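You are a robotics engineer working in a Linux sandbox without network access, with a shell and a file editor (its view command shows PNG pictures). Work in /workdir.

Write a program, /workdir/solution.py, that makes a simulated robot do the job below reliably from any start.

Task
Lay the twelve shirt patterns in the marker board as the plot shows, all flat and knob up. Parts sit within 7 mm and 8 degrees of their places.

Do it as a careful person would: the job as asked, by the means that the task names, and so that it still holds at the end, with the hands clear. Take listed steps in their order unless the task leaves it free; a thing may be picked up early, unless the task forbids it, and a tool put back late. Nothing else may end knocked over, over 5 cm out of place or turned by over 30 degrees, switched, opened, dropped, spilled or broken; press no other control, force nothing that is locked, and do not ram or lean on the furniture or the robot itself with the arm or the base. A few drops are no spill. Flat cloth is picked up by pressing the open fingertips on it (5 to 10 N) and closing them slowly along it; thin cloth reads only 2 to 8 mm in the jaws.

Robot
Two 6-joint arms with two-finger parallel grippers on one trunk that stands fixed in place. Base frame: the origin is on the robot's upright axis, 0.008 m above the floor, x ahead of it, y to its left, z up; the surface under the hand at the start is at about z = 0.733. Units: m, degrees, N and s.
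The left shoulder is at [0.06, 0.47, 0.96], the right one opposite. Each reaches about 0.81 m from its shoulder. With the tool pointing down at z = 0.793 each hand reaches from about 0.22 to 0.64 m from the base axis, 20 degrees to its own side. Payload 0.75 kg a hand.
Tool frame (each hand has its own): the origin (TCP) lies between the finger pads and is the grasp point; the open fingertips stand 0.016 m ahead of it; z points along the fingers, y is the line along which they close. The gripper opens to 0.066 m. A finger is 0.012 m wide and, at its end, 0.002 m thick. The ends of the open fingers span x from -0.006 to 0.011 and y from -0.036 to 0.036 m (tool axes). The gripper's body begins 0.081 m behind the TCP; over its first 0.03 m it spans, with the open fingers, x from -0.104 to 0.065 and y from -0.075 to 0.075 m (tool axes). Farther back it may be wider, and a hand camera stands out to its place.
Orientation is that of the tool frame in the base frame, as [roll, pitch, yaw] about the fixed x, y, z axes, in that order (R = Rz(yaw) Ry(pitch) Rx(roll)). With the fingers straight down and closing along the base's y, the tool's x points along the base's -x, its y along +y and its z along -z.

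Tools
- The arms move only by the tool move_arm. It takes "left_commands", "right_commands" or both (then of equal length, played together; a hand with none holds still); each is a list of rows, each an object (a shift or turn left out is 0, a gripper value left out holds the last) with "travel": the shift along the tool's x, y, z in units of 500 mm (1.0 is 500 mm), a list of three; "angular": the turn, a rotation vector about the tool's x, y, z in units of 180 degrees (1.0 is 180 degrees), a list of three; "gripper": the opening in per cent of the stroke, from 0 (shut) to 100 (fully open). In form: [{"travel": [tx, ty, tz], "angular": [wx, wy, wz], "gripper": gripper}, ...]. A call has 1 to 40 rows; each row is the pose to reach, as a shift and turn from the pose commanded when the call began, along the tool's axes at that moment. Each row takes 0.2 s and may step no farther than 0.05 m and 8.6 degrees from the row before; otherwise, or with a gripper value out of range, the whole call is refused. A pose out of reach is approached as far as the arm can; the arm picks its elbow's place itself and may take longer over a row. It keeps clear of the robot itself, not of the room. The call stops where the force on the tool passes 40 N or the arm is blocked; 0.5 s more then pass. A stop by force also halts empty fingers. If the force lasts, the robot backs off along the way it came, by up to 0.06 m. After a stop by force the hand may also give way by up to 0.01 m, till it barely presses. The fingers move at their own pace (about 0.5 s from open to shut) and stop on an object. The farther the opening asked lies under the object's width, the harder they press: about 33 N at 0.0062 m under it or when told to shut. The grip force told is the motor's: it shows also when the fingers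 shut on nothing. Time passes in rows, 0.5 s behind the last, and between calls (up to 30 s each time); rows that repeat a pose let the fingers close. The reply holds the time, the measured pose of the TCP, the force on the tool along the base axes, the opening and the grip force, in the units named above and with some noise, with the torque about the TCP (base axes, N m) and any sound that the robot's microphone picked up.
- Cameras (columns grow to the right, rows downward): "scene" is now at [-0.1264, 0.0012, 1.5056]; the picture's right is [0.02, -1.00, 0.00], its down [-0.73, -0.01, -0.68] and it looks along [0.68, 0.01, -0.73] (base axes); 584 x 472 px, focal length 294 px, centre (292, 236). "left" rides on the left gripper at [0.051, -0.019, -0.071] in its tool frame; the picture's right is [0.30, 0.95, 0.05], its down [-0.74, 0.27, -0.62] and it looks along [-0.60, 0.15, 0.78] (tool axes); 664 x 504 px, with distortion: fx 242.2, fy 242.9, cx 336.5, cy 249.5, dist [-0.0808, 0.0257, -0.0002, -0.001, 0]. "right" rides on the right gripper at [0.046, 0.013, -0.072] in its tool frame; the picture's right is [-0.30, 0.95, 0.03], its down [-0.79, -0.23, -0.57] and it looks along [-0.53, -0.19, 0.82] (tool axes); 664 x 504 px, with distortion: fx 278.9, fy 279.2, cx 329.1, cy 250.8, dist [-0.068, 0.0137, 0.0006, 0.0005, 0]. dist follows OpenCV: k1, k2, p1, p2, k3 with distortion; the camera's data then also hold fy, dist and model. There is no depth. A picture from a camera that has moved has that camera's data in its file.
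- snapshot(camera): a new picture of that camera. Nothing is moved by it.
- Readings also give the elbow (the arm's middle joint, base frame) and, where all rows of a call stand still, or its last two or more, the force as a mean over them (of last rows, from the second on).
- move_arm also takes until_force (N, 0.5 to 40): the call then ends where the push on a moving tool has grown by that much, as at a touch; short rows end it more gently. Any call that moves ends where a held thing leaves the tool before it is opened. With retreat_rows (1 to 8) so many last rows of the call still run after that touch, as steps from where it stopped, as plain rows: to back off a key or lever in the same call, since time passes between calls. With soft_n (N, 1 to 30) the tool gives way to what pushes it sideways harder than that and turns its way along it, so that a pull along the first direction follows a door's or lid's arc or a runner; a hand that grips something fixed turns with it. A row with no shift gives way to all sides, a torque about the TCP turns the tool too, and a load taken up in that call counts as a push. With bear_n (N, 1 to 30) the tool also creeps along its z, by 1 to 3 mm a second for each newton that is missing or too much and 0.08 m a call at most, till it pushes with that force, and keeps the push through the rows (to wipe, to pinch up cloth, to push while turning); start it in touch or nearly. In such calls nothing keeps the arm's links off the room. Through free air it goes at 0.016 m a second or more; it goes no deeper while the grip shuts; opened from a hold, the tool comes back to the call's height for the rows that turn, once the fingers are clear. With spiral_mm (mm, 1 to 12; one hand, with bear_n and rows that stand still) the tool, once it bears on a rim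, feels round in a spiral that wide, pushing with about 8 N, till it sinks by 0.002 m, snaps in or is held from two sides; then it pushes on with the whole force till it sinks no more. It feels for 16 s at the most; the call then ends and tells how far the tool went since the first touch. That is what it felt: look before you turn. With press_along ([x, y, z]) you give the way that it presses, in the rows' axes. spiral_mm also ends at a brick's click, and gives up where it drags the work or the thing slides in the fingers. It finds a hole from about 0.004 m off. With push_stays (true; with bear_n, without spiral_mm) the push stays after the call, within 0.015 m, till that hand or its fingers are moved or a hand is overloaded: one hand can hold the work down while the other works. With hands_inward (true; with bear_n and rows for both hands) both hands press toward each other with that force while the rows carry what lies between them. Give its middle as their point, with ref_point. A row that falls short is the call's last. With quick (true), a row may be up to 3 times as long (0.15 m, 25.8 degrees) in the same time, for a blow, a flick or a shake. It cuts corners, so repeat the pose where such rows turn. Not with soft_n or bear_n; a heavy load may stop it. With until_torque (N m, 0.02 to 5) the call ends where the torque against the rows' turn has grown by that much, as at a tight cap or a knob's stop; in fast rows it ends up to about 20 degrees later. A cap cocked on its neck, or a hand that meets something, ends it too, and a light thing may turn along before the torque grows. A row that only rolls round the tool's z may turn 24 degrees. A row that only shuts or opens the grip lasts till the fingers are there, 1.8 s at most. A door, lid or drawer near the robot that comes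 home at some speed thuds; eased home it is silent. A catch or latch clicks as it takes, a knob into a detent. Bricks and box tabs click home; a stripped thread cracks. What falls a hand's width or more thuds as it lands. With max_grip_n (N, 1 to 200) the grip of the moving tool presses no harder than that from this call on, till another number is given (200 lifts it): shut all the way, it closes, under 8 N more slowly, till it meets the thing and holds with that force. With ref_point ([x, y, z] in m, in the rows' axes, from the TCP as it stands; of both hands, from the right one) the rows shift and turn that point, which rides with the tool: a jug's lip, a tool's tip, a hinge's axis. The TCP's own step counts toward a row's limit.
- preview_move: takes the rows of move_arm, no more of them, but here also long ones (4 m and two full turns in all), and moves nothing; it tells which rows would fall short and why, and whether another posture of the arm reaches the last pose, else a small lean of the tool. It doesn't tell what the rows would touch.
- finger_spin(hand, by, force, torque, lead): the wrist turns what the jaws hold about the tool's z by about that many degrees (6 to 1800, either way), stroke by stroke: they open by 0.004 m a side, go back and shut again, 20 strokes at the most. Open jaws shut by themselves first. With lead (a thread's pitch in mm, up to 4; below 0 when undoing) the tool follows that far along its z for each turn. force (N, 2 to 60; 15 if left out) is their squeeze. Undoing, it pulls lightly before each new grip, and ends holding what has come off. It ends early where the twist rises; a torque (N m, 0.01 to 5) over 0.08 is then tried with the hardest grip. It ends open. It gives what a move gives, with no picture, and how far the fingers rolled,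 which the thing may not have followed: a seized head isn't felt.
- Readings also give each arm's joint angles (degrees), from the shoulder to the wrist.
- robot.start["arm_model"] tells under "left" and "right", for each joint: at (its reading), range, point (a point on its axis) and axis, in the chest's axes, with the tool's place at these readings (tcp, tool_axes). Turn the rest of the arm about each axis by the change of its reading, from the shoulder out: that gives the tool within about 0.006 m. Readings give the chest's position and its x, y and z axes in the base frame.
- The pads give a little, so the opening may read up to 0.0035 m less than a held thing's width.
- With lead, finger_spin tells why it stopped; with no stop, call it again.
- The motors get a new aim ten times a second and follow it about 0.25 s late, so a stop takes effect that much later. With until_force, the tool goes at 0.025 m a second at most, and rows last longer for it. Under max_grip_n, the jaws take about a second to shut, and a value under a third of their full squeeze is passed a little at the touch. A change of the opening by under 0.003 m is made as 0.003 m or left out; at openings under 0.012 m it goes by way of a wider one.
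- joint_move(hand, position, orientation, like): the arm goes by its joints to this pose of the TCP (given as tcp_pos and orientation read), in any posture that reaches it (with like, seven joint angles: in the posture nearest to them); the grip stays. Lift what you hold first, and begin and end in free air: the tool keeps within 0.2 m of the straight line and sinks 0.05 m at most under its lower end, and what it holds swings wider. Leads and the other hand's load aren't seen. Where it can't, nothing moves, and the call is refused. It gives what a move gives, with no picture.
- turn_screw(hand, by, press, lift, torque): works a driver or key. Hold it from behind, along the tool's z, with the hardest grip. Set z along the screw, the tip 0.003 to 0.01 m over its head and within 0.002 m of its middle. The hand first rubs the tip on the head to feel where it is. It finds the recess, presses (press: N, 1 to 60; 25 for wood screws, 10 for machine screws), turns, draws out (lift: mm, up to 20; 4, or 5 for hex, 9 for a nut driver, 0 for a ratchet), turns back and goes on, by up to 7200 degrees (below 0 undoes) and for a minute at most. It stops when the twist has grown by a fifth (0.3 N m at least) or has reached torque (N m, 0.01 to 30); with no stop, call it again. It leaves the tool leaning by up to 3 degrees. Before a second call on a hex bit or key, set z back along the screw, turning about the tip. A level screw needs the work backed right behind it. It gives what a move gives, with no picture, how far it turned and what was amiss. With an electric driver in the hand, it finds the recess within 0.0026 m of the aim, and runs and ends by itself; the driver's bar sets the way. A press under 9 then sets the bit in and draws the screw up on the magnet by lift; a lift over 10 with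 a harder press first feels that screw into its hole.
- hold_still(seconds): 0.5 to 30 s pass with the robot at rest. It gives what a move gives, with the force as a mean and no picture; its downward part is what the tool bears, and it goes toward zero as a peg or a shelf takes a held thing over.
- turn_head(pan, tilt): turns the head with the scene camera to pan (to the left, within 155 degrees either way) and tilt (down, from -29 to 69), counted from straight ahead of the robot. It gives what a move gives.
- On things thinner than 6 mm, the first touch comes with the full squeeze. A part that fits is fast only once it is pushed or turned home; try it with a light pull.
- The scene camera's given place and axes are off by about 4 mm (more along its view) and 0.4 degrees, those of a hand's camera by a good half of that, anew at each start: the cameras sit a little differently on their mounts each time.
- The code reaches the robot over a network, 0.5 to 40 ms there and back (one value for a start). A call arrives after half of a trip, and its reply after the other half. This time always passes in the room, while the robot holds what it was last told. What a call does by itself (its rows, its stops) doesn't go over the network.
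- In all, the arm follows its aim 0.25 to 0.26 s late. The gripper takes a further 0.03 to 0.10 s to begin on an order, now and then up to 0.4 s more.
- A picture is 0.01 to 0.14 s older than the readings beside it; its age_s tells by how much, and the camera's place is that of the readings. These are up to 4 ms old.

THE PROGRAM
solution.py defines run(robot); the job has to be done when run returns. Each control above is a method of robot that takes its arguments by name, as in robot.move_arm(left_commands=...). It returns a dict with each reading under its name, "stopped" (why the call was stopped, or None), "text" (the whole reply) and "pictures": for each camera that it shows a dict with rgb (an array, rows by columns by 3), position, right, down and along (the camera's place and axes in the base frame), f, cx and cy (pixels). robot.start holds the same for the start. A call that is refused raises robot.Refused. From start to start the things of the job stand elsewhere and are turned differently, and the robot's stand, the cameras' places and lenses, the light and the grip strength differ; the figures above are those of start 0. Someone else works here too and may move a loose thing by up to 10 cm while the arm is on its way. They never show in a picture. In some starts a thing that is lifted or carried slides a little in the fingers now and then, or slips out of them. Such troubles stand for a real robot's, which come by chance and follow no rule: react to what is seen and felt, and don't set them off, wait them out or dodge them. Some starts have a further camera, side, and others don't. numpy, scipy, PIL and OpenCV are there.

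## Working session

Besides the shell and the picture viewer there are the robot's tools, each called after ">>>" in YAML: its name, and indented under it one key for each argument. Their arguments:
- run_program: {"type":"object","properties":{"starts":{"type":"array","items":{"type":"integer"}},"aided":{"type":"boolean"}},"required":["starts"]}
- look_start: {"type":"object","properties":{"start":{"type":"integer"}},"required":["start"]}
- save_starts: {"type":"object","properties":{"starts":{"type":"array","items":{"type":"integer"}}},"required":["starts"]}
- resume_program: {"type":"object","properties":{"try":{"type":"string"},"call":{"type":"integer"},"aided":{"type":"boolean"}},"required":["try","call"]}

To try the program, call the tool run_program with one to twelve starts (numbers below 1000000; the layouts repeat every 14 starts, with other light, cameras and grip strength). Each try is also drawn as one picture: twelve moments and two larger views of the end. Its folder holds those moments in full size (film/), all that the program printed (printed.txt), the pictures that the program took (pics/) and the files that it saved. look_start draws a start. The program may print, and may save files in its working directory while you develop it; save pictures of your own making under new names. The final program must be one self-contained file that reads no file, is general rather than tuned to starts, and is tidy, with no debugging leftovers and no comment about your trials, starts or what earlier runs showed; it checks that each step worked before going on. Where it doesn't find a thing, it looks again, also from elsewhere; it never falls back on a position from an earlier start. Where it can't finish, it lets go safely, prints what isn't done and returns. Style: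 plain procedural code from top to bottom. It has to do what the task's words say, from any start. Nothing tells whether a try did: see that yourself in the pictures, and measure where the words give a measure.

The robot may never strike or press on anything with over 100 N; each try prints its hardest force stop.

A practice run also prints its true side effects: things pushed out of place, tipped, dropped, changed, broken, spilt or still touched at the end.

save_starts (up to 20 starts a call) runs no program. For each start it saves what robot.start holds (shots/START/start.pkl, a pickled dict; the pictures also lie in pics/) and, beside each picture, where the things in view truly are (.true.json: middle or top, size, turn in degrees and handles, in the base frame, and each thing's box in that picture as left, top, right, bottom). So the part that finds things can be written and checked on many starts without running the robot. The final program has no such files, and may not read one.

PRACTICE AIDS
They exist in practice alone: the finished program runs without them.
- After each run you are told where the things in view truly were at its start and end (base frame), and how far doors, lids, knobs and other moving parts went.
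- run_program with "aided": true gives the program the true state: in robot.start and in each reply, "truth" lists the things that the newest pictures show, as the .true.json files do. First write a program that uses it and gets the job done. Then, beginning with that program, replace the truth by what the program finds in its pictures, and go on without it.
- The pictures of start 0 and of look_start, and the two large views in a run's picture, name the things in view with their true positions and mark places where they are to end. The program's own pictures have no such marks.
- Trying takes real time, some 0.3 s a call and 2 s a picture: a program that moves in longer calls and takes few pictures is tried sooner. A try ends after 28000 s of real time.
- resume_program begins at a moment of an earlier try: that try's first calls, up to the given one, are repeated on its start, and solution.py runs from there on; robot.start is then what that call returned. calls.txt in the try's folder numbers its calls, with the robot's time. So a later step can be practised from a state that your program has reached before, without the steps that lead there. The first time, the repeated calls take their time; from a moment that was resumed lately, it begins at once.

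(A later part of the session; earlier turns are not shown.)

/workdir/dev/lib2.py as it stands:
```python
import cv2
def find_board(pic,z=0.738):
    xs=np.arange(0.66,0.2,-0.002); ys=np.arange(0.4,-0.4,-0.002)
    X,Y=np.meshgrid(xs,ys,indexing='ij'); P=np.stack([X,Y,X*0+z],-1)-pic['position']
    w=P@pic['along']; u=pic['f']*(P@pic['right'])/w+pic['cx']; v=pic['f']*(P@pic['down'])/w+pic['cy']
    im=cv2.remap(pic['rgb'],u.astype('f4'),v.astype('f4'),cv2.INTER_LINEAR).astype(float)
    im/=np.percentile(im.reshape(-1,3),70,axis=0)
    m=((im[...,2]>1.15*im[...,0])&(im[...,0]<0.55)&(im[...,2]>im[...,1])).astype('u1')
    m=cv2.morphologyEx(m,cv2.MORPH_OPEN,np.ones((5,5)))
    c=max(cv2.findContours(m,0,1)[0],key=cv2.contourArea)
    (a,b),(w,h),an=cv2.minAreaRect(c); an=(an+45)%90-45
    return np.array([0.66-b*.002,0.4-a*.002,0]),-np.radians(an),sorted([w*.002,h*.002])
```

```bash
cd /workdir && cat > dev/kin.py <<'E'
import numpy as np
from scipy.spatial.transform import Rotation as Ro
import cv2
def rot(v): return cv2.Rodrigues(np.asarray(v,float))[0]
def rv(R): return Ro.from_matrix(R).as_rotvec()
JI=[0,1,3,4,5,6]
class Arm:
    def __init__(s,st,h):
        m=st['arm_model'][h]; c=np.array([0,0,0.96]); s.h=h
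        s.at=np.radians(m['at'])[JI]; s.pt=np.array(m['point'])[JI]+c; s.ax=np.array(m['axis'])[JI]; s.ax/=np.linalg.norm(s.ax,axis=1)[:,None]
        s.tcp=np.array(m['tcp'])+c; s.R=Ro.from_matrix(np.array(m['tool_axes']).T).as_matrix()
    def fk(s,q):
        R=np.eye(3); t=np.zeros(3); A=[];P=[]
        for i in range(6):
            A.append(R@s.ax[i]); P.append(R@s.pt[i]+t)
            Ri=rot(s.ax[i]*(q[i]-s.at[i])); t=t+R@(s.pt[i]-Ri@s.pt[i]); R=R@Ri
        p=R@s.tcp+t; A=np.array(A);P=np.array(P)
        s.A,s.P=A,P
        return p,R@s.R,np.vstack([np.cross(A,p-P).T,A.T])
    def ik(s,p,R,q):
        q=q.copy()
        for _ in range(8):
            p1,R1,J=s.fk(q); q+=np.linalg.solve(J,np.r_[p-p1,rv(R@R1.T)])
        return q
    def q(s,r): return np.radians(r[s.h+'_joint angles'])[JI]
    def read(s,r): return np.array(r[s.h+'_tcp_pos']),Ro.from_euler('xyz',r[s.h+'_orientation'],degrees=True).as_matrix()
E
cat > dev/t2.py <<'E'
import pickle,sys; from kin import *
np.set_printoptions(precision=2,suppress=True,linewidth=200,sign=' ')
for s in (0,3):
  L=pickle.load(open(f'../runs/005_start{s}/log.pkl','rb'))
  for h in ('left','right'):
    a=Arm(L[0],h); E=[];D=[]
    for l in L:
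        if 'C' in l and l['C'][0]==h:
            p,R=a.read(l); q=a.q(l); p1,R1,_=a.fk(q); E.append(np.r_[(p1-p)*1e3,np.degrees(rv(R1@R.T))])
            qc=a.ik(*l['C'][1:],q); qm=a.ik(p,R,q)
            if l['tag']=='': D.append(np.degrees(qm-qc))
            if l['tag'] in('zero','tan','dither','A') and (s,h)==(0,'left') or l['tag']=='dither' and (s,h)==(3,'right'): print(l['tag'],(p-l['C'][1])*1e3,np.degrees(qm)[:3],np.degrees(qm-qc))
    print(s,h,'fk err',np.mean(E,0),np.std(E,0)); print(np.percentile(D,[5,25,50,75,95],axis=0).T)
E
cd dev && python3 t2.py
```

```text
A [-298.61 -117.29   61.  ] [ 83.98  39.47  68.85] [ 36.73 -11.92  10.6   -6.79  -0.88   8.8 ]
zero [-298.61 -117.29   61.  ] [ 83.98  39.47  68.85] [ 36.73 -11.92  10.6   -6.79  -0.88   8.8 ]
zero [-298.61 -117.29   61.  ] [ 83.98  39.47  68.85] [ 36.73 -11.92  10.6   -6.79  -0.88   8.8 ]
zero [-298.61 -117.29   61.  ] [ 83.98  39.47  68.85] [ 36.73 -11.92  10.6   -6.79  -0.88   8.8 ]
zero [-298.61 -117.29   61.  ] [ 83.98  39.47  68.85] [ 36.73 -11.92  10.6   -6.79  -0.88   8.8 ]
zero [-298.61 -117.29   61.  ] [ 83.98  39.47  68.85] [ 36.73 -11.92  10.6   -6.79  -0.88   8.8 ]
zero [-298.61 -117.29   61.  ] [ 83.98  39.47  68.85] [ 36.73 -11.92  10.6   -6.79  -0.88   8.8 ]
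zero [-298.61 -117.29   61.  ] [ 83.98  39.47  68.85] [ 36.73 -11.92  10.6   -6.79  -0.88   8.8 ]
zero [-298.61 -117.29   61.  ] [ 83.98  39.47  68.85] [ 36.73 -11.92  10.6   -6.79  -0.88   8.8 ]
tan [-298.78 -117.46   61.  ] [ 83.98  39.47  68.85] [ 36.76 -11.92  10.6   -6.79  -0.87   8.83]
tan [-298.36 -117.24   60.4 ] [ 83.88  39.49  68.93] [ 36.69 -11.9   10.67  -6.71  -0.91   8.83]
tan [-298.54 -117.42   60.4 ] [ 83.88  39.49  68.93] [ 36.71 -11.89  10.66  -6.71  -0.91   8.86]
tan [-298.21 -117.59   60.4 ] [ 83.83  39.5   68.91] [ 36.68 -11.88  10.64  -6.7   -0.9    8.83]
tan [-298.39 -117.77   60.4 ] [ 83.83  39.5   68.91] [ 36.71 -11.88  10.63  -6.7   -0.9    8.85]
tan [-298.07 -117.85   60.4 ] [ 83.77  39.5   68.91] [ 36.68 -11.88  10.63  -6.7   -0.9    8.92]
tan [-298.24 -118.02   60.4 ] [ 83.77  39.5   68.91] [ 36.71 -11.88  10.63  -6.7   -0.89   8.95]
tan [-297.92 -118.3    60.5 ] [ 83.72  39.53  68.84] [ 36.68 -11.85  10.56  -6.7   -0.86   8.92]
tan [-298.1  -118.48   60.5 ] [ 83.72  39.53  68.84] [ 36.7  -11.85  10.55  -6.7   -0.85   8.94]
tan [-297.88 -118.55   60.5 ] [ 83.68  39.52  68.87] [ 36.68 -11.86  10.57  -6.7   -0.87   8.92]
tan [-298.05 -118.73   60.5 ] [ 83.68  39.52  68.87] [ 36.71 -11.85  10.57  -6.7   -0.86   8.95]
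tan [-297.73 -118.71   60.5 ] [ 83.62  39.49  68.92] [ 36.68 -11.88  10.62  -6.7   -0.89   8.92]
tan [-297.81 -118.88   60.5 ] [ 83.61  39.49  68.92] [ 36.69 -11.88  10.61  -6.7   -0.89   8.94]
tan [-297.58 -118.96   60.5 ] [ 83.59  39.54  68.83] [ 36.7  -11.83  10.52  -6.76  -0.77   8.96]
tan [-297.76 -119.14   60.5 ] [ 83.59  39.54  68.83] [ 36.72 -11.83  10.52  -6.76  -0.77   8.98]
tan [-297.74 -119.41   60.2 ] [ 83.56  39.58  68.81] [ 36.73 -11.78  10.49  -6.76  -0.79   8.99]
tan [-297.51 -119.59   60.2 ] [ 83.52  39.59  68.79] [ 36.71 -11.77  10.47  -6.75  -0.79   8.97]
tan [-297.39 -119.67   60.3 ] [ 83.49  39.57  68.81] [ 36.7  -11.78  10.48  -6.75  -0.79   8.96]
tan [-297.17 -119.85   60.3 ] [ 83.44  39.58  68.79] [ 36.69 -11.77  10.46  -6.75  -0.78   8.94]
tan [-297.34 -120.02   60.3 ] [ 83.44  39.58  68.79] [ 36.71 -11.77  10.46  -6.75  -0.78   8.97]
tan [-297.12 -119.9    60.4 ] [ 83.4   39.52  68.88] [ 36.69 -11.83  10.54  -6.75  -0.81   8.95]
tan [-297.2  -120.08   60.4 ] [ 83.39  39.52  68.87] [ 36.7  -11.83  10.53  -6.75  -0.81   8.97]
tan [-297.07 -120.25   60.4 ] [ 83.35  39.53  68.86] [ 36.7  -11.82  10.52  -6.75  -0.81   8.96]
tan [-297.25 -120.43   60.4 ] [ 83.35  39.53  68.86] [ 36.72 -11.81  10.51  -6.75  -0.8    8.98]
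tan [-297.03 -120.51   60.3 ] [ 83.31  39.53  68.89] [ 36.7  -11.82  10.54  -6.75  -0.83   8.97]
tan [-296.8  -120.68   60.3 ] [ 83.26  39.54  68.87] [ 36.69 -11.81  10.52  -6.75  -0.83   8.95]
tan [-296.58 -120.86   60.4 ] [ 83.22  39.53  68.86] [ 36.67 -11.81  10.5   -6.74  -0.82   8.83]
tan [-296.56 -120.14   59.1 ] [ 83.21  39.5   69.18] [ 36.68 -11.84  10.82  -6.81  -1.03   8.9 ]
tan [-296.43 -120.31   59.1 ] [ 83.18  39.51  69.17] [ 36.68 -11.83  10.81  -6.81  -1.03   8.89]
tan [-296.11 -120.49   58.9 ] [ 83.09  39.57  69.08] [ 36.62 -11.76  10.71  -6.72  -0.95   8.79]
tan [-296.29 -120.67   58.9 ] [ 83.09  39.57  69.08] [ 36.64 -11.76  10.71  -6.72  -0.95   8.82]
tan [-295.96 -120.84   58.9 ] [ 83.04  39.59  69.05] [ 36.61 -11.74  10.68  -6.72  -0.95   8.79]
tan [-296.14 -121.02   58.9 ] [ 83.04  39.59  69.05] [ 36.64 -11.74  10.68  -6.72  -0.95   8.82]
tan [-295.92 -120.8    59.  ] [ 82.99  39.51  69.18] [ 36.62 -11.82  10.8   -6.72  -1.     8.8 ]
tan [-295.59 -120.87   59.  ] [ 82.93  39.5   69.2 ] [ 36.59 -11.83  10.81  -6.72  -1.01   8.77]
tan [-295.47 -121.25   59.  ] [ 82.9   39.55  69.1 ] [ 36.58 -11.78  10.72  -6.71  -0.97   8.76]
dither [-294.83 -120.11   58.71] [ 82.6   39.86  68.16] [ 36.32 -12.13  11.51  -6.8   -1.27   8.56]
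dither [-295.19 -120.4    58.53] [ 82.92  39.97  68.07] [ 36.39 -11.73  10.77  -6.75  -0.98   8.62]
dither [-293.42 -118.85   52.28] [ 82.67  39.88  69.15] [ 36.34 -11.16  10.9   -6.74  -1.07   8.55]
dither [-294.38 -116.87   50.  ] [ 82.91  39.87  69.19] [ 36.39 -11.04  11.13  -6.78  -1.17   8.62]
dither [-294.57 -119.24   54.23] [ 82.71  39.8   68.65] [ 36.37 -11.56  11.28  -6.77  -1.33   8.54]
dither [-295.43 -121.53   59.54] [ 82.52  40.09  67.46] [ 36.32 -12.14  11.41  -6.72  -1.24   8.48]
dither [-294.92 -122.71   58.93] [ 82.23  40.05  67.45] [ 36.34 -12.16  11.55  -6.77  -1.33   8.51]
dither [-294.17 -124.26   57.44] [ 81.83  40.05  67.45] [ 36.32 -12.06  11.66  -6.73  -1.43   8.48]
dither [-295.43 -125.64   61.09] [ 81.79  40.38  66.55] [ 36.33 -12.57  11.98  -6.75  -1.55   8.34]
dither [-293.95 -126.23   61.09] [ 81.51  40.45  66.82] [ 36.22 -12.62  12.08  -6.75  -1.61   8.37]
0 left fk err [-0.07  0.01 -0.   -0.01  0.   -0.  ] [ 0.26  0.2   0.3   0.04  0.04  0.05]
[[ -4.01   0.14   3.41  23.72  39.69]
 [-34.11 -18.7   -4.51   0.41   6.6 ]
 [ -8.61   0.73   7.93  14.07  66.34]
 [ -7.86  -5.29  -1.56  -0.07   4.27]
 [-36.95 -12.8   -1.95   0.39  10.09]
 [ -0.56   0.3    7.28  19.62  54.86]]
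0 right fk err [-0.02 -0.03  0.11  0.    0.   -0.01] [ 0.24  0.21  0.25  0.05  0.04  0.06]
[[ -309.84   -19.56   -10.42    -8.05     3.11]
 [-1938.32   -55.07   -35.89   -18.     270.74]
 [ -624.46    14.      40.32    98.72  2901.39]
 [ -335.54    -2.07     1.94     4.75   432.06]
 [-1476.52   -40.93    -3.06    10.16   274.72]
 [ -111.62   -26.32   -13.87    -3.05   394.59]]
3 left fk err [ 0.01  0.05  0.04  0.01  0.   -0.01] [ 0.22  0.24  0.28  0.05  0.04  0.04]
[[ -193.01    -0.03     1.85    29.25   136.95]
 [  -26.66   -13.       0.33     2.04   740.5 ]
 [ -407.67    -0.55     0.91    15.16    55.57]
 [ -629.06    -4.29    -1.14     0.09   890.52]
 [ -311.97    -7.89    -0.27     0.65   737.33]
 [-1167.7     -3.36     0.14    15.73   143.31]]
dither [-220.43 -206.98   76.13] [  58.47   18.37  103.17] [  3.14 -20.17  17.66  13.4   12.69 -21.38]
dither [-219.57 -208.96   72.59] [  58.4    18.36  103.94] [   2.97  298.01 -619.71   13.42  332.43  -21.69]
dither [-219.63 -208.81   73.34] [  58.72   18.41  103.13] [  3.11 -15.92   9.65  13.4   16.92 -21.5 ]
dither [-220.45 -209.35   71.97] [  59.09   18.43  103.19] [   3.29   57.46 -138.2    13.42   91.72  -21.19]
dither [-218.56 -211.03   71.47] [  58.94   18.13  103.53] [   3.05  301.77 -625.06   13.31  334.6   -21.57]
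dither [-219.37 -209.18   72.74] [  58.79   18.16  103.49] [    3.16   806.54 -2009.72    20.07  1214.1    -14.7 ]
dither [-218.7  -207.39   75.28] [  58.63   18.13  102.94] [    3.06 -1063.93  2125.58    13.44 -1051.25   -22.3 ]
dither [-219.84 -209.92   72.67] [  58.58   18.08  104.33] [   3.03 -449.06  867.6    13.21 -407.58  -21.92]
dither [-218.42 -209.57   71.02] [  58.22   18.13  104.02] [  2.8  -72.12 123.87  13.32 -40.36 -21.79]
dither [-217.36 -208.68   71.65] [  58.42   18.02  104.18] [   2.84 -120.47  221.15   13.39  -89.47  -21.83]
3 right fk err [ 0.04 -0.01  0.11 -0.01 -0.01  0.01] [ 0.22  0.25  0.26  0.05  0.05  0.06]
[[  -42.17   -28.     -15.54   -11.68     7.52]
 [-1096.35   -63.7    -33.33    -9.3    336.78]
 [ -687.5      4.99    36.82   145.24  2124.64]
 [ -421.22    -3.93     3.8     12.17  1123.88]
 [ -957.11   -43.49     6.83    24.55   441.9 ]
 [ -262.13   -48.04   -22.      -8.61  2708.68]]
```

```bash
cd /workdir/dev && cat > t2.py <<'E'
import pickle,sys; from kin import *
np.set_printoptions(precision=1,suppress=True,linewidth=200,sign=' ')
L=pickle.load(open(f'../runs/005_start3/log.pkl','rb'))
base=set(L[1])
h='left'
a=Arm(L[0],h); n=0
for l in L:
    if 'C' in l and l['C'][0]==h:
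        p,R=a.read(l); n+=1
        ex=[(k,l[k]) for k in l if k not in base and 'allow' not in k]
        if n<40: print(n,(p-l['C'][1])*1e3,np.degrees(rv(R@l['C'][2].T)),np.degrees(a.q(l)).round().astype(int),str(ex)[:330] if ex else '')
ks={}
for s in (0,3):
  for l in pickle.load(open(f'../runs/005_start{s}/log.pkl','rb')):
    for k in l:
        if k not in base and k not in('pictures','last','arm_model'): ks.setdefault(k[:25],[]).append(k+str(l[k]))
for k,v in ks.items(): print(len(v),v[0][:300])
E
python3 t2.py
```

```text
1 [ 2.4  0.7 -4.3] [-0.2  0.9  0.2] [-18 -19 112   0  88 -18] 
2 [-2.4  3.7 -9.1] [ 0.7  1.   0.3] [ 45  14 102 -51  36  73] 
3 [-2.6  5.  -8.6] [ 0.8  1.2  0.4] [ 43  16 102 -66  32  85] 
4 [-1.5  3.1 -8.9] [ 0.5  0.6  0.1] [ 46  19  86 -46  42  65] 
5 [  1.4  -1.1 -15.8] [ 1.1  1.9  0.4] [ 39  12 103 -54  31  70] 
6 [ -1.    2.6 -10.4] [ 0.7  0.9 -0.1] [ 42  32  73 -49  38  64] 
7 [  1.6   0.7 -19.6] [ 0.8  1.9  0.4] [ 32  20  93 -52  26  65] 
8 [ -4.8   1.6 -10.6] [ 0.6  0.7 -0.5] [ 43  38  78 -45  35  66] 
9 [ -3.1   2.4 -22.1] [ 1.1  2.   0.1] [ 32  27  98 -51  22  67] 
10 [ -0.3   1.9 -12.8] [ 0.6  1.2 -0.1] [ 38  43  51 -32  46  44] 
11 [  0.8   0.3 -18.7] [ 1.7  1.2 -0. ] [ 50  32  62   0  88  50] 
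12 [-1.9  2.9 -7.5] [ 0.8  0.5  0.2] [ 44  44  56   9  91   3] 
13 [ -1.8   2.1 -23.3] [ 1.9  1.8 -0.2] [49 39 56 -9 94 47] 
14 [ -2.3   3.2 -10.9] [ 1.1  1.1  0.1] [ 53  38  73  -8  71 102] 
15 [ -1.7   1.5 -17.4] [ 1.7  1.6 -0.1] [  42   30   77   10   68  108] 
16 [-1.   1.2 -4.9] [ 0.5  0.6  0.2] [ 56  31  76 -14  68  79] 
17 [-2.1  1.9 -7.8] [ 0.7  0.8  0.1] [ 46  53  34  -3 102   6] 
18 [  0.5   0.6 -13.9] [ 1.4  1.5  0.1] [ 35  14  90   8  67 -52] 
19 [-1.6  0.1 -8.4] [ 0.8  0.9  0.2] [ 44  52  39  -1  94 -78] 
20 [-1.   1.1 -8.3] [ 0.7  0.7  0.4] [  35   55   20   13  107 -137] 
21 [ -3.5   1.8 -13. ] [ 1.3  1.4 -0.2] [ 45  40  67  -4  67 -64] 
22 [-2.7  0.8 -8.9] [ 0.9  0.7 -0.5] [ 46  59  30   3 103  -2] 
23 [  0.3   0.6 -17.5] [ 1.7  1.3 -0.2] [ 46  27  68   8  84  31] 
24 [-1.5  1.6 -7.9] [ 0.8  0.8  0. ] [ 51  27  66   0  78  84] 
25 [-3.   2.2 -9.7] [ 0.8  0.9 -0.1] [ 53  62  17 -10 106 139] 
26 [ -2.1  -0.  -20.8] [ 1.9  1.2 -0.1] [54 36 60 -5 80 66] 
27 [-14.9 -11.  -11.8] [ 0.8 -3.9  9.4] [  41   56   15   10  115   22] [('left hand out of reach, approached as far as the arm can', 'row 6 (row 6: the arm is stretched; short by 0.006 m and 3.0 degrees)')]
28 [-28.2 -12.3 -24. ] [ 1.8 -2.5  8.9] [ 38  17  86   3  65 -49] 
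29 [-12.5 -15.5 -15.5] [ 0.9 -3.4  9.3] [ 48  55  18  -3 116 -59] 
30 [-13.2 -11.9 -29.2] [ 2.2 -2.5  8.9] [  43   36   60    6   78 -128] 
31 [-22.5 -17.2 -23.5] [ 1.5 -2.9  8.9] [ 42  14 103   0  47 -45] 
32 [-16.2 -20.1 -19. ] [ 1.2 -3.5  9. ] [ 54  20  96 -15  52  22] 
33 [ -7.3 -14.1 -19.1] [ 1.3 -3.5  8.9] [ 46  42  62   5  78  61] 
34 [ -9.5 -16.8 -29.1] [ 2.1 -2.7  9. ] [  48   35   68    0   74  102] 
35 [ -6.4 -13.3 -17.6] [ 1.1 -3.3  8.6] [  48   52   39    1   94  146] 
36 [-11.8  -9.4 -28.2] [ 2.3 -2.5  9.2] [ 42  45  40   9  94  65] 
37 [-3.3 -7.7 -5.5] [ 0.4 -3.4 20.1] [  46   63   15    2  110    8] [('left hand out of reach, approached as far as the arm can', 'row 9 (row 9: the arm is stretched; short by 0.004 m and 4.0 degrees)')]
38 [-10.  -11.6 -19.8] [ 1.3 -2.4 19.9] [49 42 61 -3 78 69] 
39 [-132.5    2.1   -8.1] [ 0.1 -2.3 19.8] [  6  10 120  -1  48  27] 
214 taken
214 camscene
246 left joints allow a turn about the tool's z of[230.0, -110.0]
30 left hand out of reach, approached as far as the arm canrow 8 (row 8: the arm is stretched; short by 0.004 m and 4.0 degrees)
32 left_mean force[0.01, -0.5, 2.19]
32 right_mean force[3.77, -0.54, 1.7]
10 right hand out of reach, approached as far as the arm canrow 17 (row 17: the arm is stretched; short by 0.02 m and 1.0 degrees)
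230 right joints allow a turn about the tool's z of[120.0, -230.0]
```

```bash
cd /workdir/dev && cat > t3.py <<'E'
import pickle,sys; from kin import *
def KD(p): return np.array([[p['f'],0,p['cx']],[0,p.get('fy',p['f']),p['cy']],[0,0,1]]),np.array(p.get('dist',np.zeros(5)))
V=[]
for s in (0,3):
  for l in pickle.load(open(f'../runs/005_start{s}/log.pkl','rb')):
    if l['tag']=='snap plot': V.append(l['pictures'][l['cam']])
pickle.dump(V,open('plotviews.pkl','wb'))
ims=[]
for i,p in enumerate(V):
    im=cv2.resize(p['rgb'][::-1,::-1,::-1][200:],None,fx=.45,fy=.45,interpolation=cv2.INTER_AREA); cv2.putText(im,str(i),(5,18),0,.6,(0,255,255),2); ims.append(im)
cv2.imwrite('a.png',np.vstack([np.hstack(ims[i:i+6]) for i in range(0,36,6)]))
E
python3 t3.py
```

```text
(no output)
```

View /workdir/dev/a.png

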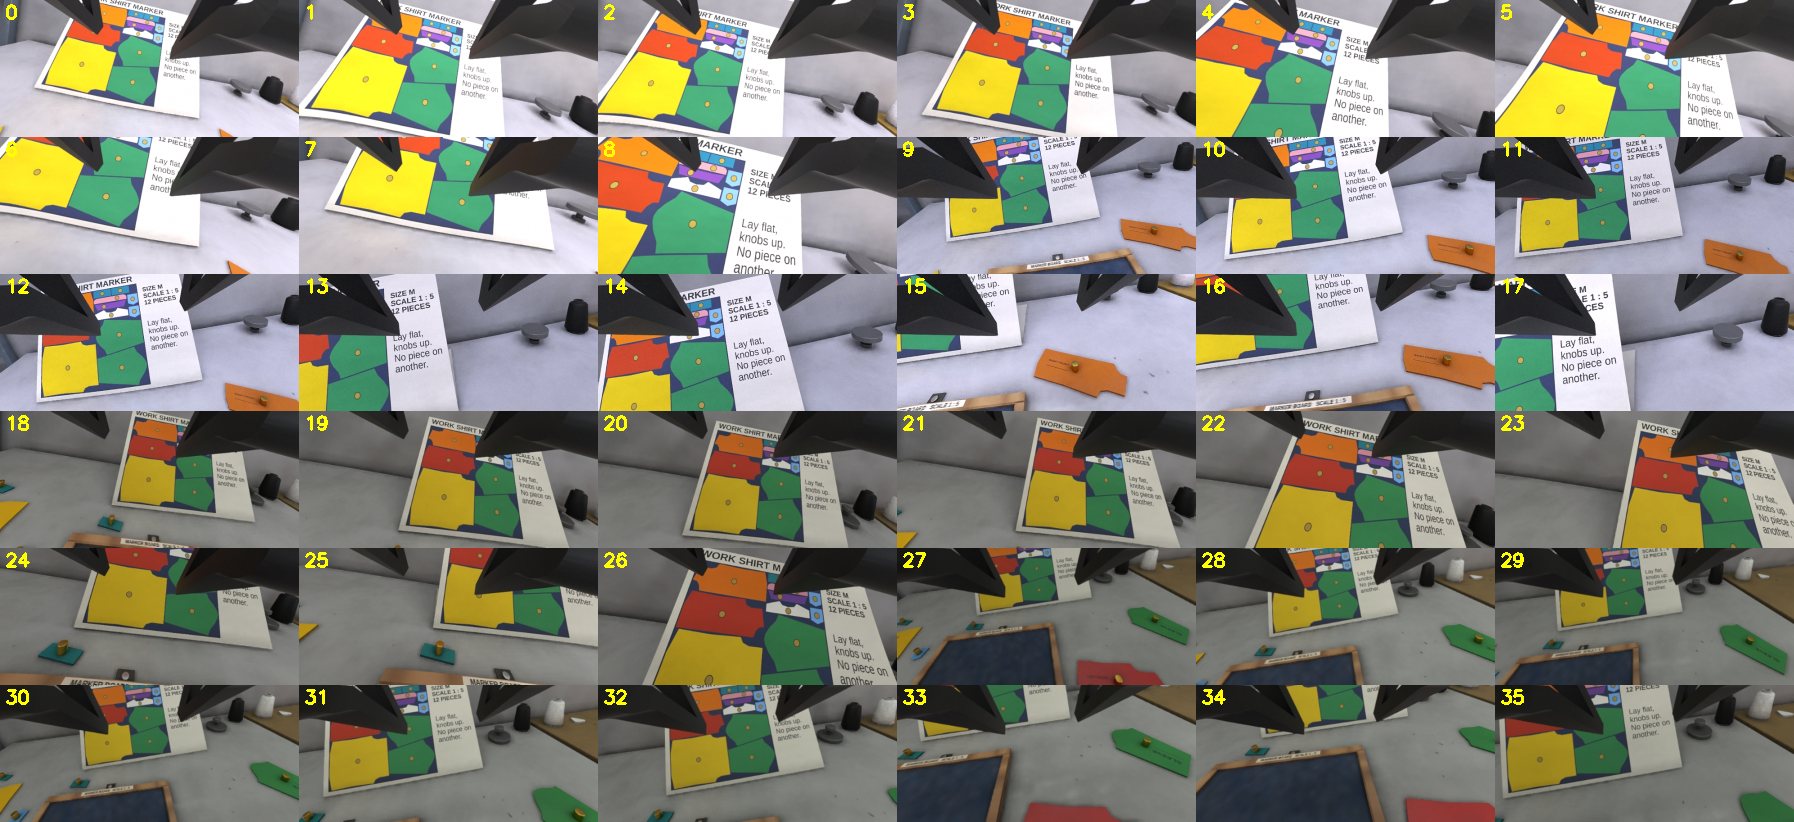

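```bash
cd /workdir/dev && cat > t3.py <<'E'
import pickle,sys; from kin import *
def KD(p): return np.array([[p['f'],0,p['cx']-.5],[0,p.get('fy',p['f']),p['cy']-.5],[0,0,1]]),np.array(p.get('dist',np.zeros(5)))
V=pickle.load(open('plotviews.pkl','rb'))[:18]
V=[l['pictures']['left'] for l in pickle.load(open('../runs/003_start0/log.pkl','rb')) if l.get('cam')=='left'][:5]+V
W,H=0.262,0.236; S=5000; M=0.03
def rect(p,Hm,S):
    K,D=KD(p)
    X,Y=np.meshgrid(np.arange(int((W+2*M)*S))/S-M,H+M-np.arange(int((H+2*M)*S))/S)
    P=np.stack([X,Y,X*0+1],-1)@Hm.T; x=P[...,0]/P[...,2]; y=P[...,1]/P[...,2]; r=x*x+y*y; k=1+D[0]*r+D[1]*r*r
    u=K[0,0]*(x*k+2*D[2]*x*y+D[3]*(r+2*x*x))+K[0,2]; v=K[1,1]*(y*k+D[2]*(r+2*y*y)+2*D[3]*x*y)+K[1,2]
    u=u.astype('f4');v=v.astype('f4')
    im=p['rgb']; a=im.astype(int); m=((a.max(2)<95)&(a.max(2)-a.min(2)<16)).astype('u1'); m=cv2.dilate(cv2.morphologyEx(m,cv2.MORPH_OPEN,np.ones((5,5))),np.ones((13,13)))
    ok=cv2.remap(1-m,u,v,0)*(u>3)*(v>3)*(u<660)*(v<500)
    area=np.abs(np.gradient(u,axis=0)*np.gradient(v,axis=1)-np.gradient(u,axis=1)*np.gradient(v,axis=0))
    return cv2.remap(im,u,v,cv2.INTER_CUBIC),ok.astype('u1'),area
def T(S): return np.array([[1/S,0,-M],[0,-1/S,H+M],[0,0,1]])
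def norm(p,uv): K,D=KD(p); return cv2.undistortPoints(np.array(uv,float).reshape(-1,1,2),K,D).reshape(-1,2)
H0=cv2.findHomography(np.array([[W,0],[0,0],[0,H],[W,H]]),norm(V[2],[(310,17),(527,124),(434,298),(252,254)]))[0]
ref,rok,_=rect(V[2],H0,1500); sift=cv2.SIFT_create(contrastThreshold=0.01); k0,d0=sift.detectAndCompute(ref,rok)
Hs={}
for i,p in enumerate(V):
    k1,d1=sift.detectAndCompute(p['rgb'],None)
    m=[a for a,b in cv2.BFMatcher().knnMatch(d0,d1,2) if a.distance<0.8*b.distance]
    if len(m)<8: continue
    A=np.array([k0[a.queryIdx].pt for a in m]); B=norm(p,[k1[a.trainIdx].pt for a in m])
    Hm,inl=cv2.findHomography(A,B,cv2.RANSAC,0.008)
    if Hm is not None and inl.sum()>=10: Hs[i]=Hm@np.linalg.inv(T(1500))
def feat(im): return cv2.cvtColor(im,cv2.COLOR_RGB2GRAY).astype('f4')
for it in range(3):
    acc=0;wa=0
    for i in list(Hs):
        im,ok,ar=rect(V[i],Hs[i],1500)
        try: cc,Wm=cv2.findTransformECC(feat(ref),feat(im),np.eye(3,dtype='f4'),cv2.MOTION_HOMOGRAPHY,(3,60,1e-6),ok*rok,5)
        except: cc=0
        if cc<0.93: del Hs[i]; continue
        Hs[i]=Hs[i]@T(1500)@Wm@np.linalg.inv(T(1500))
        im,ok,ar=rect(V[i],Hs[i],1500); w=(ok*ar**2)[...,None]*(1 if i<14 else .05); acc=acc+w*im; wa=wa+w
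    ref=(acc/(wa+1e-12)).astype('u1'); rok=(wa[...,0]>0).astype('u1'); print(list(Hs))
# metric upgrade
from scipy.optimize import least_squares
def G(x): return np.array([[1,x[0],0],[0,1+x[1],0],[x[2],x[3],1]])
def res(x):
    o=[]
    for Hm in Hs.values():
        h=Hm@G(x); a,b=h[:,0],h[:,1]; o+=[a@b/(a@a),np.log(b@b/(a@a))/2]
    return o
r=least_squares(res,np.zeros(4),loss='soft_l1',f_scale=.002); print(r.x,np.round(r.fun,4))
acc=0;wa=0
for i in Hs:
    Hs[i]=Hs[i]@G(r.x)
    im,ok,ar=rect(V[i],Hs[i],S); w=(cv2.GaussianBlur(cv2.erode(ok,np.ones((15,15))).astype('f4'),(0,0),4)*ok*ar**2)[...,None]*(1 if i<14 else .05); acc=acc+w*im; wa=wa+w
ref=(acc/(wa+1e-15)).astype('u1')
pickle.dump((V,Hs,ref),open('mosaic.pkl','wb'))
cv2.imwrite('a.png',ref[100:-100,100:-100,::-1])
E
python3 t3.py
```

```text
[0, 1, 2, 3, 4, 5, 6, 7, 8, 9, 10, 11, 12, 14, 15, 16, 17, 19, 21]
[0, 1, 2, 3, 4, 5, 6, 7, 8, 9, 10, 11, 12, 14, 15, 16, 17, 19, 21]
[0, 1, 2, 3, 4, 5, 6, 7, 8, 9, 10, 11, 12, 14, 15, 16, 17, 19, 21]
[-0.03097181 -0.08001992  0.09746519 -0.16196232] [-0.0001  0.0005  0.0002  0.0002 -0.0003  0.0003  0.0001  0.0002 -0.0001
  0.0001 -0.0001 -0.      0.0001 -0.0002 -0.      0.0002 -0.0001  0.0002
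  0.001  -0.0015 -0.0001  0.0002  0.0002 -0.0003  0.     -0.0002 -0.0003
  0.0001 -0.     -0.0001 -0.0003  0.0002  0.      0.     -0.0001 -0.0002
 -0.0001 -0.    ]
```

View /workdir/dev/a.png

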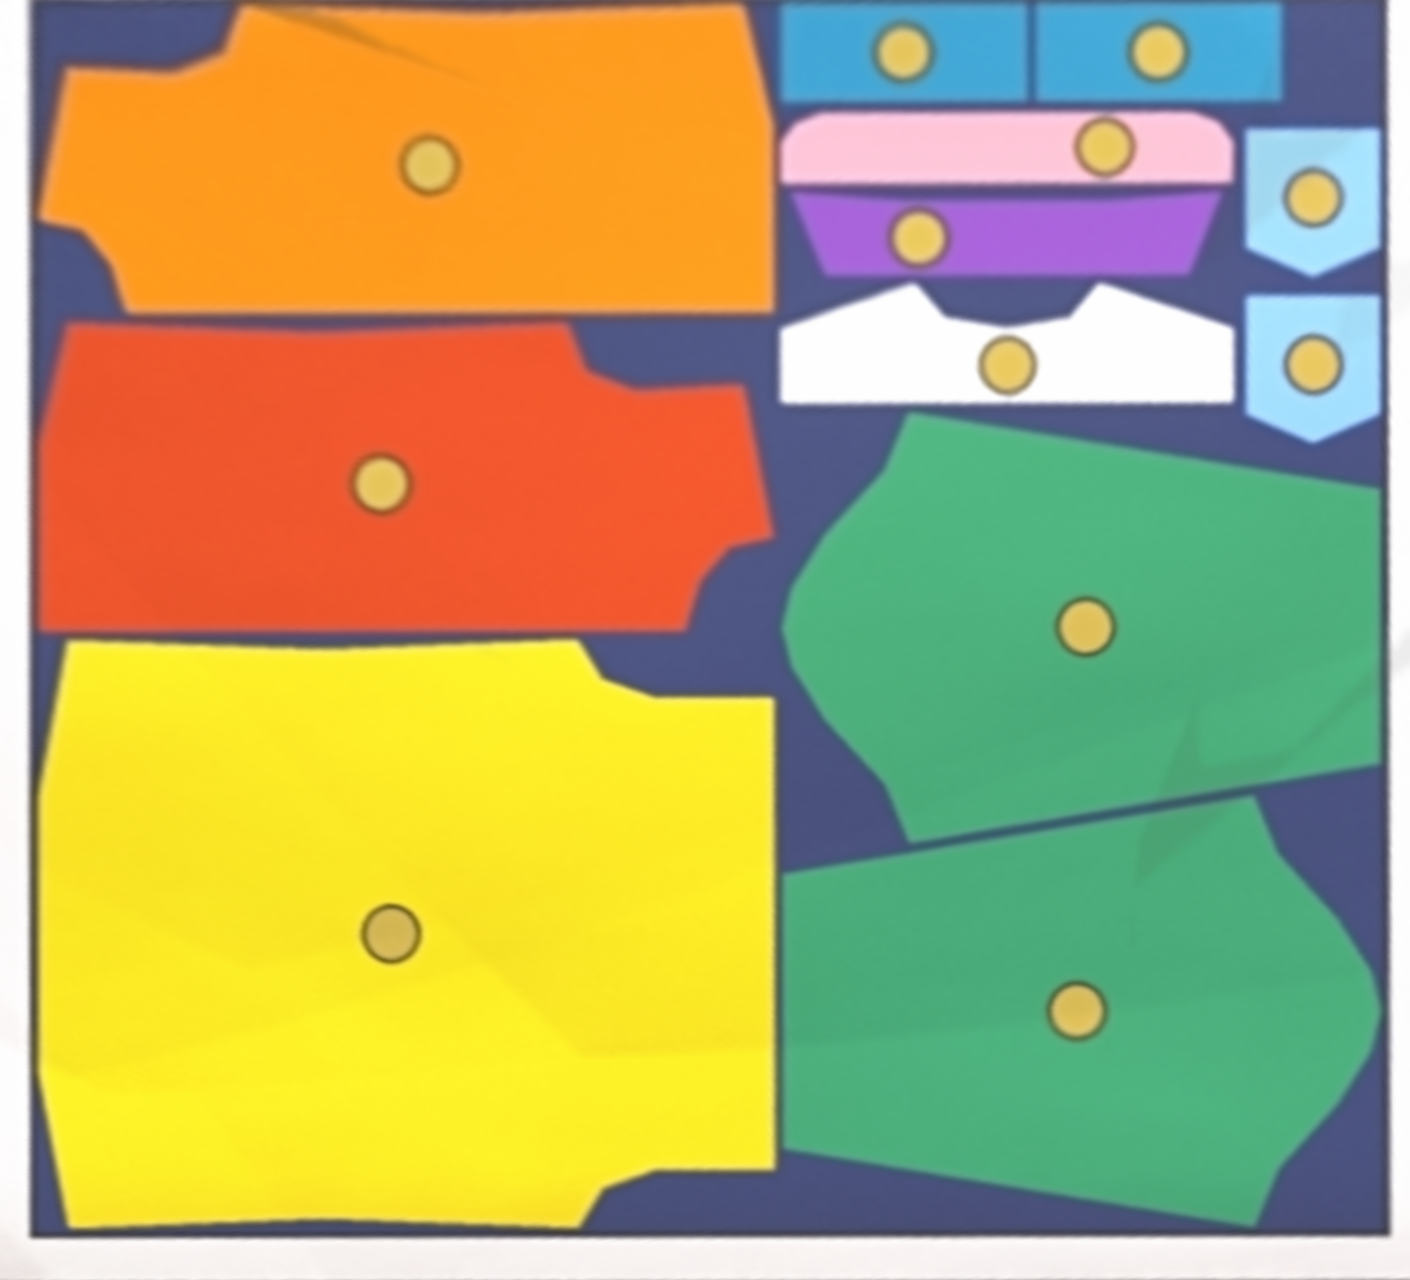

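```bash
cd /workdir/dev && cp a.png mosaic.png && cat > t4.py <<'E'
import pickle,sys; from kin import *
V=[]
for s in (0,3):
  L=[l for l in pickle.load(open(f'../runs/005_start{s}/log.pkl','rb')) if 'cam' in l]
  b=[l['pictures'][l['cam']]['rgb'] for l in L if l['tag']=='snap board']
  p=[l['pictures'][l['cam']]['rgb'] for l in L if 'piece' in l['tag']]
  V+=[b[3],b[29]]+([p[1],p[7],p[10],p[22],p[28]] if s==3 else [])
ims=[cv2.resize(v[...,::-1],None,fx=.9,fy=.9,interpolation=cv2.INTER_AREA) for v in V]
cv2.imwrite('a.png',np.vstack([np.hstack(ims[i:i+3]) for i in range(0,9,3)]))
E
python3 t4.py
```

```text
(no output)
```

View /workdir/dev/a.png

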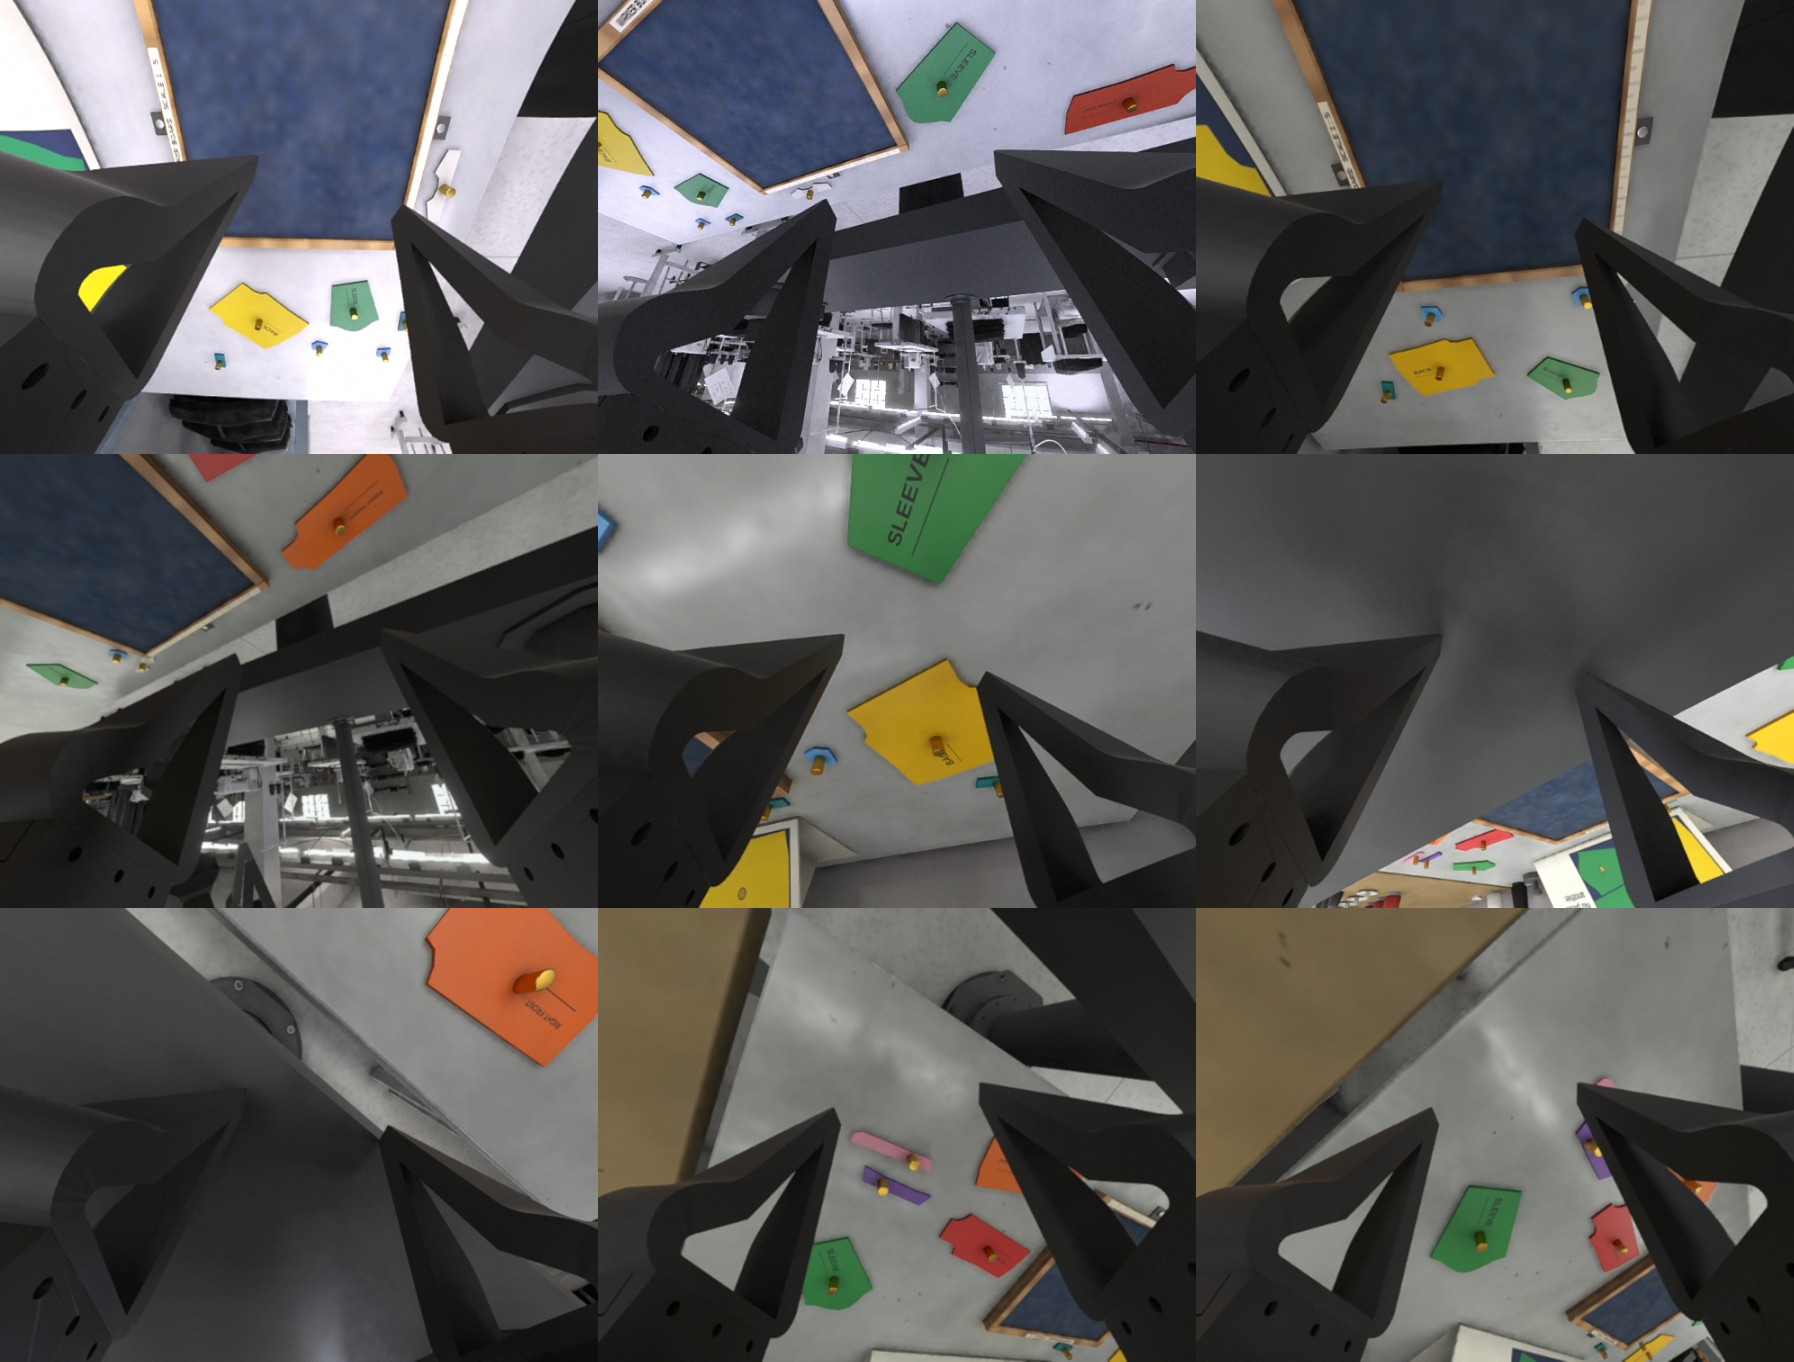

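```bash
cd /workdir/dev && cat > vis0.py <<'E'
from kin import *
from scipy.optimize import least_squares
from scipy import ndimage as ndi
def proj(p,X):
    D=p.get('dist',np.zeros(5)); z=np.maximum(X[...,2],1e-3); x=X[...,0]/z; y=X[...,1]/z; r=np.minimum(x*x+y*y,4); k=1+D[0]*r+D[1]*r*r
    return np.stack([p['f']*(x*k+2*D[2]*x*y+D[3]*(r+2*x*x))+p['cx']-.5,p.get('fy',p['f'])*(y*k+D[2]*(r+2*y*y)+2*D[3]*x*y)+p['cy']-.5],-1)
def campose(p): return np.array(p['position']),Ro.from_matrix(np.stack([p['right'],p['down'],p['along']],1)).as_matrix()
def samp(im,uv): 
    return cv2.remap(im,uv[...,0].astype('f4'),uv[...,1].astype('f4'),cv2.INTER_LINEAR,borderMode=cv2.BORDER_REPLICATE)
def rz(a): return rot([0,0,a])
E
cat > t5.py <<'E'
import pickle,sys; from vis0 import *
exec(open('lib2.py').read())
np.set_printoptions(precision=2,suppress=True,linewidth=200,sign=' ')
N=np.array([[1,0,0],[0,1,0],[-1,0,0],[0,-1,0.]]); t=np.linspace(-.96,.96,60)
U=np.concatenate([n+t[:,None]*np.cross([0,0,1],n) for n in N]); NN=np.repeat(N,60,0)
def pts(B,c,idx=slice(None)):
    X=U[idx]*[B[4]/2,B[5]/2,0]@rz(B[3]).T+B[:3]; n=NN[idx]@rz(B[3]).T
    X[:,2]+=B[6]*(np.sum((c-X)*n,1)>0); return X,n
def meas(p,B,c,R,rng,mask):
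    im=p['rgb'].astype('f4'); X,n=pts(B,c); Xc=(X-c)@R; u=proj(p,Xc); tg=proj(p,(X+1e-3*np.cross([0,0,1],n)-c)@R)-u; o=proj(p,(X+1e-3*n-c)@R)-u
    m=np.stack([tg[:,1],-tg[:,0]],1); m/=np.linalg.norm(m,axis=1)[:,None]+1e-9; m*=np.sign(np.sum(m*o,1))[:,None]
    s=np.arange(-rng-8,rng+8.1,.5); uv=u[:,None]+s[None,:,None]*m[:,None]; P=samp(im,uv)
    g=ndi.gaussian_filter1d(P[...,0],1.5,axis=1,order=1)*2
    Pi=np.roll(P,8,1); Po=np.roll(P,-5,1)
    okc=(Pi[...,2]>1.15*Pi[...,0])&(Po[...,0]>0.95*Po[...,2])&(np.abs(s)<=rng)
    k=np.argmax(g*okc,1); k=np.clip(k,1,len(s)-2); i=np.arange(len(k)); a,b,d=g[i,k-1],g[i,k],g[i,k+1]
    e=u+m*(s[k]+.25*(a-d)/(a-2*b+d-1e-9))[:,None]
    ok=okc[i,k]&(b>4)&(b>=a)&(b>=d)&(Xc[:,2]>0.02)&(e>4).all(1)&(e<[659,499]).all(1)&(samp(mask,e[None])[0]==0)
    return np.where(ok)[0],e[ok],m[ok]
if __name__=='__main__':
  for s in (0,3):
    L=pickle.load(open(f'../runs/{sys.argv[1]}_start{s}/log.pkl','rb'))
    B,a,_=find_board([l for l in L if l.get('cam')=='scene'][0]['pictures']['scene']); sc=L[0]['truth'][0]['size'][0]/.15
    B=np.r_[B[:2],0.737,a,.253*sc,.277*sc,0.006]; out=[]
    for h in ('left','right'):
        S=[l for l in L if l.get('cam')==h]
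        mask=cv2.dilate((np.percentile([l['pictures'][h]['rgb'].max(2) for l in S[::2]],80,axis=0)<70).astype('u1'),np.ones((9,9)))
        for l in S:
            if 'board' not in l['tag']: continue
            p=l['pictures'][h]; c0,R0=campose(p); x=np.zeros(6)
            for rng in (45,25,8,3,3):
                idx,e,m=meas(p,B,c0+x[:3],rot(x[3:])@R0,rng,mask)
                def res(x):
                    X,_=pts(B,c0+x[:3],idx); return np.r_[np.sum((proj(p,(X-c0-x[:3])@(rot(x[3:])@R0))-e)*m,1),x/[.02,.02,.02,.1,.1,.1]*rng/10]
                r=least_squares(res,x,loss='soft_l1',f_scale=rng/10); x=r.x
            cnt=np.bincount(idx//60,minlength=4); g=np.abs(r.fun[:-6])<1.5
            if (cnt>8).sum()>=3: out.append((h,l['last'],{k:v for k,v in p.items() if k!='rgb'},idx[g],e[g],m[g],x))
    pickle.dump((L[0],B,out),open(f'cal{s}.pkl','wb')); print(len(out))
E
python3 t5.py 005
cat > t6.py <<'E'
from t5 import *
for s in (0,3):
    st,B0,O=pickle.load(open(f'cal{s}.pkl','rb'))
    def res(y):
        B=B0.copy(); B[4]=y[0]; B[6]=y[1]; o=[]
        for k,(h,l,p,idx,e,m,_) in enumerate(O):
            x=y[5+6*k:11+6*k]; c0,R0=campose(p); X,_=pts(B,c0+x[:3],idx); o.append(np.sum((proj(p,(X-c0-x[:3])@(rot(x[3:])@R0))+y[3:5]-e)*m,1)+y[2])
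        return np.concatenate(o)
    r=least_squares(res,np.r_[B0[4],B0[6],0,0,0,np.concatenate([o[-1] for o in O])],loss='soft_l1',f_scale=.2,x_scale='jac',max_nfev=12)
    print(s,'H,hf (W=277)',r.x[:2]/B0[5]*277,'bias',r.x[2:5],'mad',np.median(np.abs(r.fun)))
    O=[o[:-1]+(r.x[5+6*k:11+6*k],) for k,o in enumerate(O)]; B0[4],B0[6]=r.x[:2]
    pickle.dump((st,B0,O),open(f'cal{s}b.pkl','wb'))
    if s==0:
      for h,l,p,idx,e,m,x in O[:16]:
        a=Arm(st,h); P,R=a.read(l); c0,_=campose(p)
        print(h,np.degrees(a.q(l)).round().astype(int),(x[:3]+(rot(x[3:])-np.eye(3))@(P-c0))*1e3,np.degrees(x[3:]),np.bincount(idx//60,minlength=4))
E
python3 t6.py
```

```text
48
43
0 H,hf (W=277) [ 253.      5.82] bias [ 0.13 -0.31  0.06] mad 0.0874029962860797
left [ 45  49  46   9  96   5] [  5.63  -1.   -14.19] [-0.1   0.21 -1.25] [ 44  52  57  35]
left [50 44 45 -8 98 48] [  8.74   1.23 -14.3 ] [ 0.28  0.24 -1.32] [ 28  59   9  36]
left [ 54  42  66  -8  74 102] [  9.71   3.43 -12.85] [ 0.74  0.03 -1.41] [ 20  49  39   5]
left [  44   34   71    9   70  110] [  7.53   5.04 -14.35] [ 0.33 -0.34 -1.36] [ 29  54  39   0]
left [ 57  35  69 -14  70  79] [ 10.54   2.68 -12.7 ] [ 0.56 -0.01 -1.24] [ 50  60  28  31]
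left [ 48  62  17  -3 109  11] [  6.25  -0.75 -14.76] [ 0.19  0.27 -1.24] [ 55  47   8  30]
left [ 39  14  90   6  64 -45] [  2.17  -4.22 -13.9 ] [ 0.54 -0.28 -1.31] [ 58  47  36  41]
left [ 45  55  32  -1  96 -73] [  1.04   1.24 -13.76] [ 0.22  0.47 -1.21] [ 40   0  31  58]
left [  37   56   17   13  107 -132] [ -1.52   2.49 -13.23] [ 0.56 -0.09 -1.33] [ 36  45  38  60]
left [ 47  42  62  -5  68 -58] [  2.62  -0.11 -14.42] [ 0.32  0.28 -1.34] [ 53   0  20  45]
left [  47   65   16    2  107    0] [  5.07  -0.89 -14.57] [ 0.1   0.24 -1.26] [ 50  16  23  40]
left [ 48  28  68   7  81  33] [  8.34  -1.14 -14.03] [ 0.28  0.02 -1.31] [ 58  44  60  34]
left [53 28 66 -2 75 86] [ 11.13   3.03 -13.58] [ 0.43  0.04 -1.26] [ 55  60  44  43]
left [ 55  63  13 -11 105 135] [  7.32   7.31 -13.32] [ 0.6   0.03 -1.33] [ 35  56  46  12]
left [55 34 62 -5 76 62] [ 10.15   0.57 -13.51] [ 0.48  0.01 -1.28] [ 46  49  33  45]
left [  42   54   17    9  112   20] [  7.54  -1.89 -14.99] [ 0.24  0.35 -1.23] [ 56  57  22  41]
3 H,hf (W=277) [ 253.09    2.62] bias [-0.15 -0.04  0.35] mad 0.08733632587075339
```

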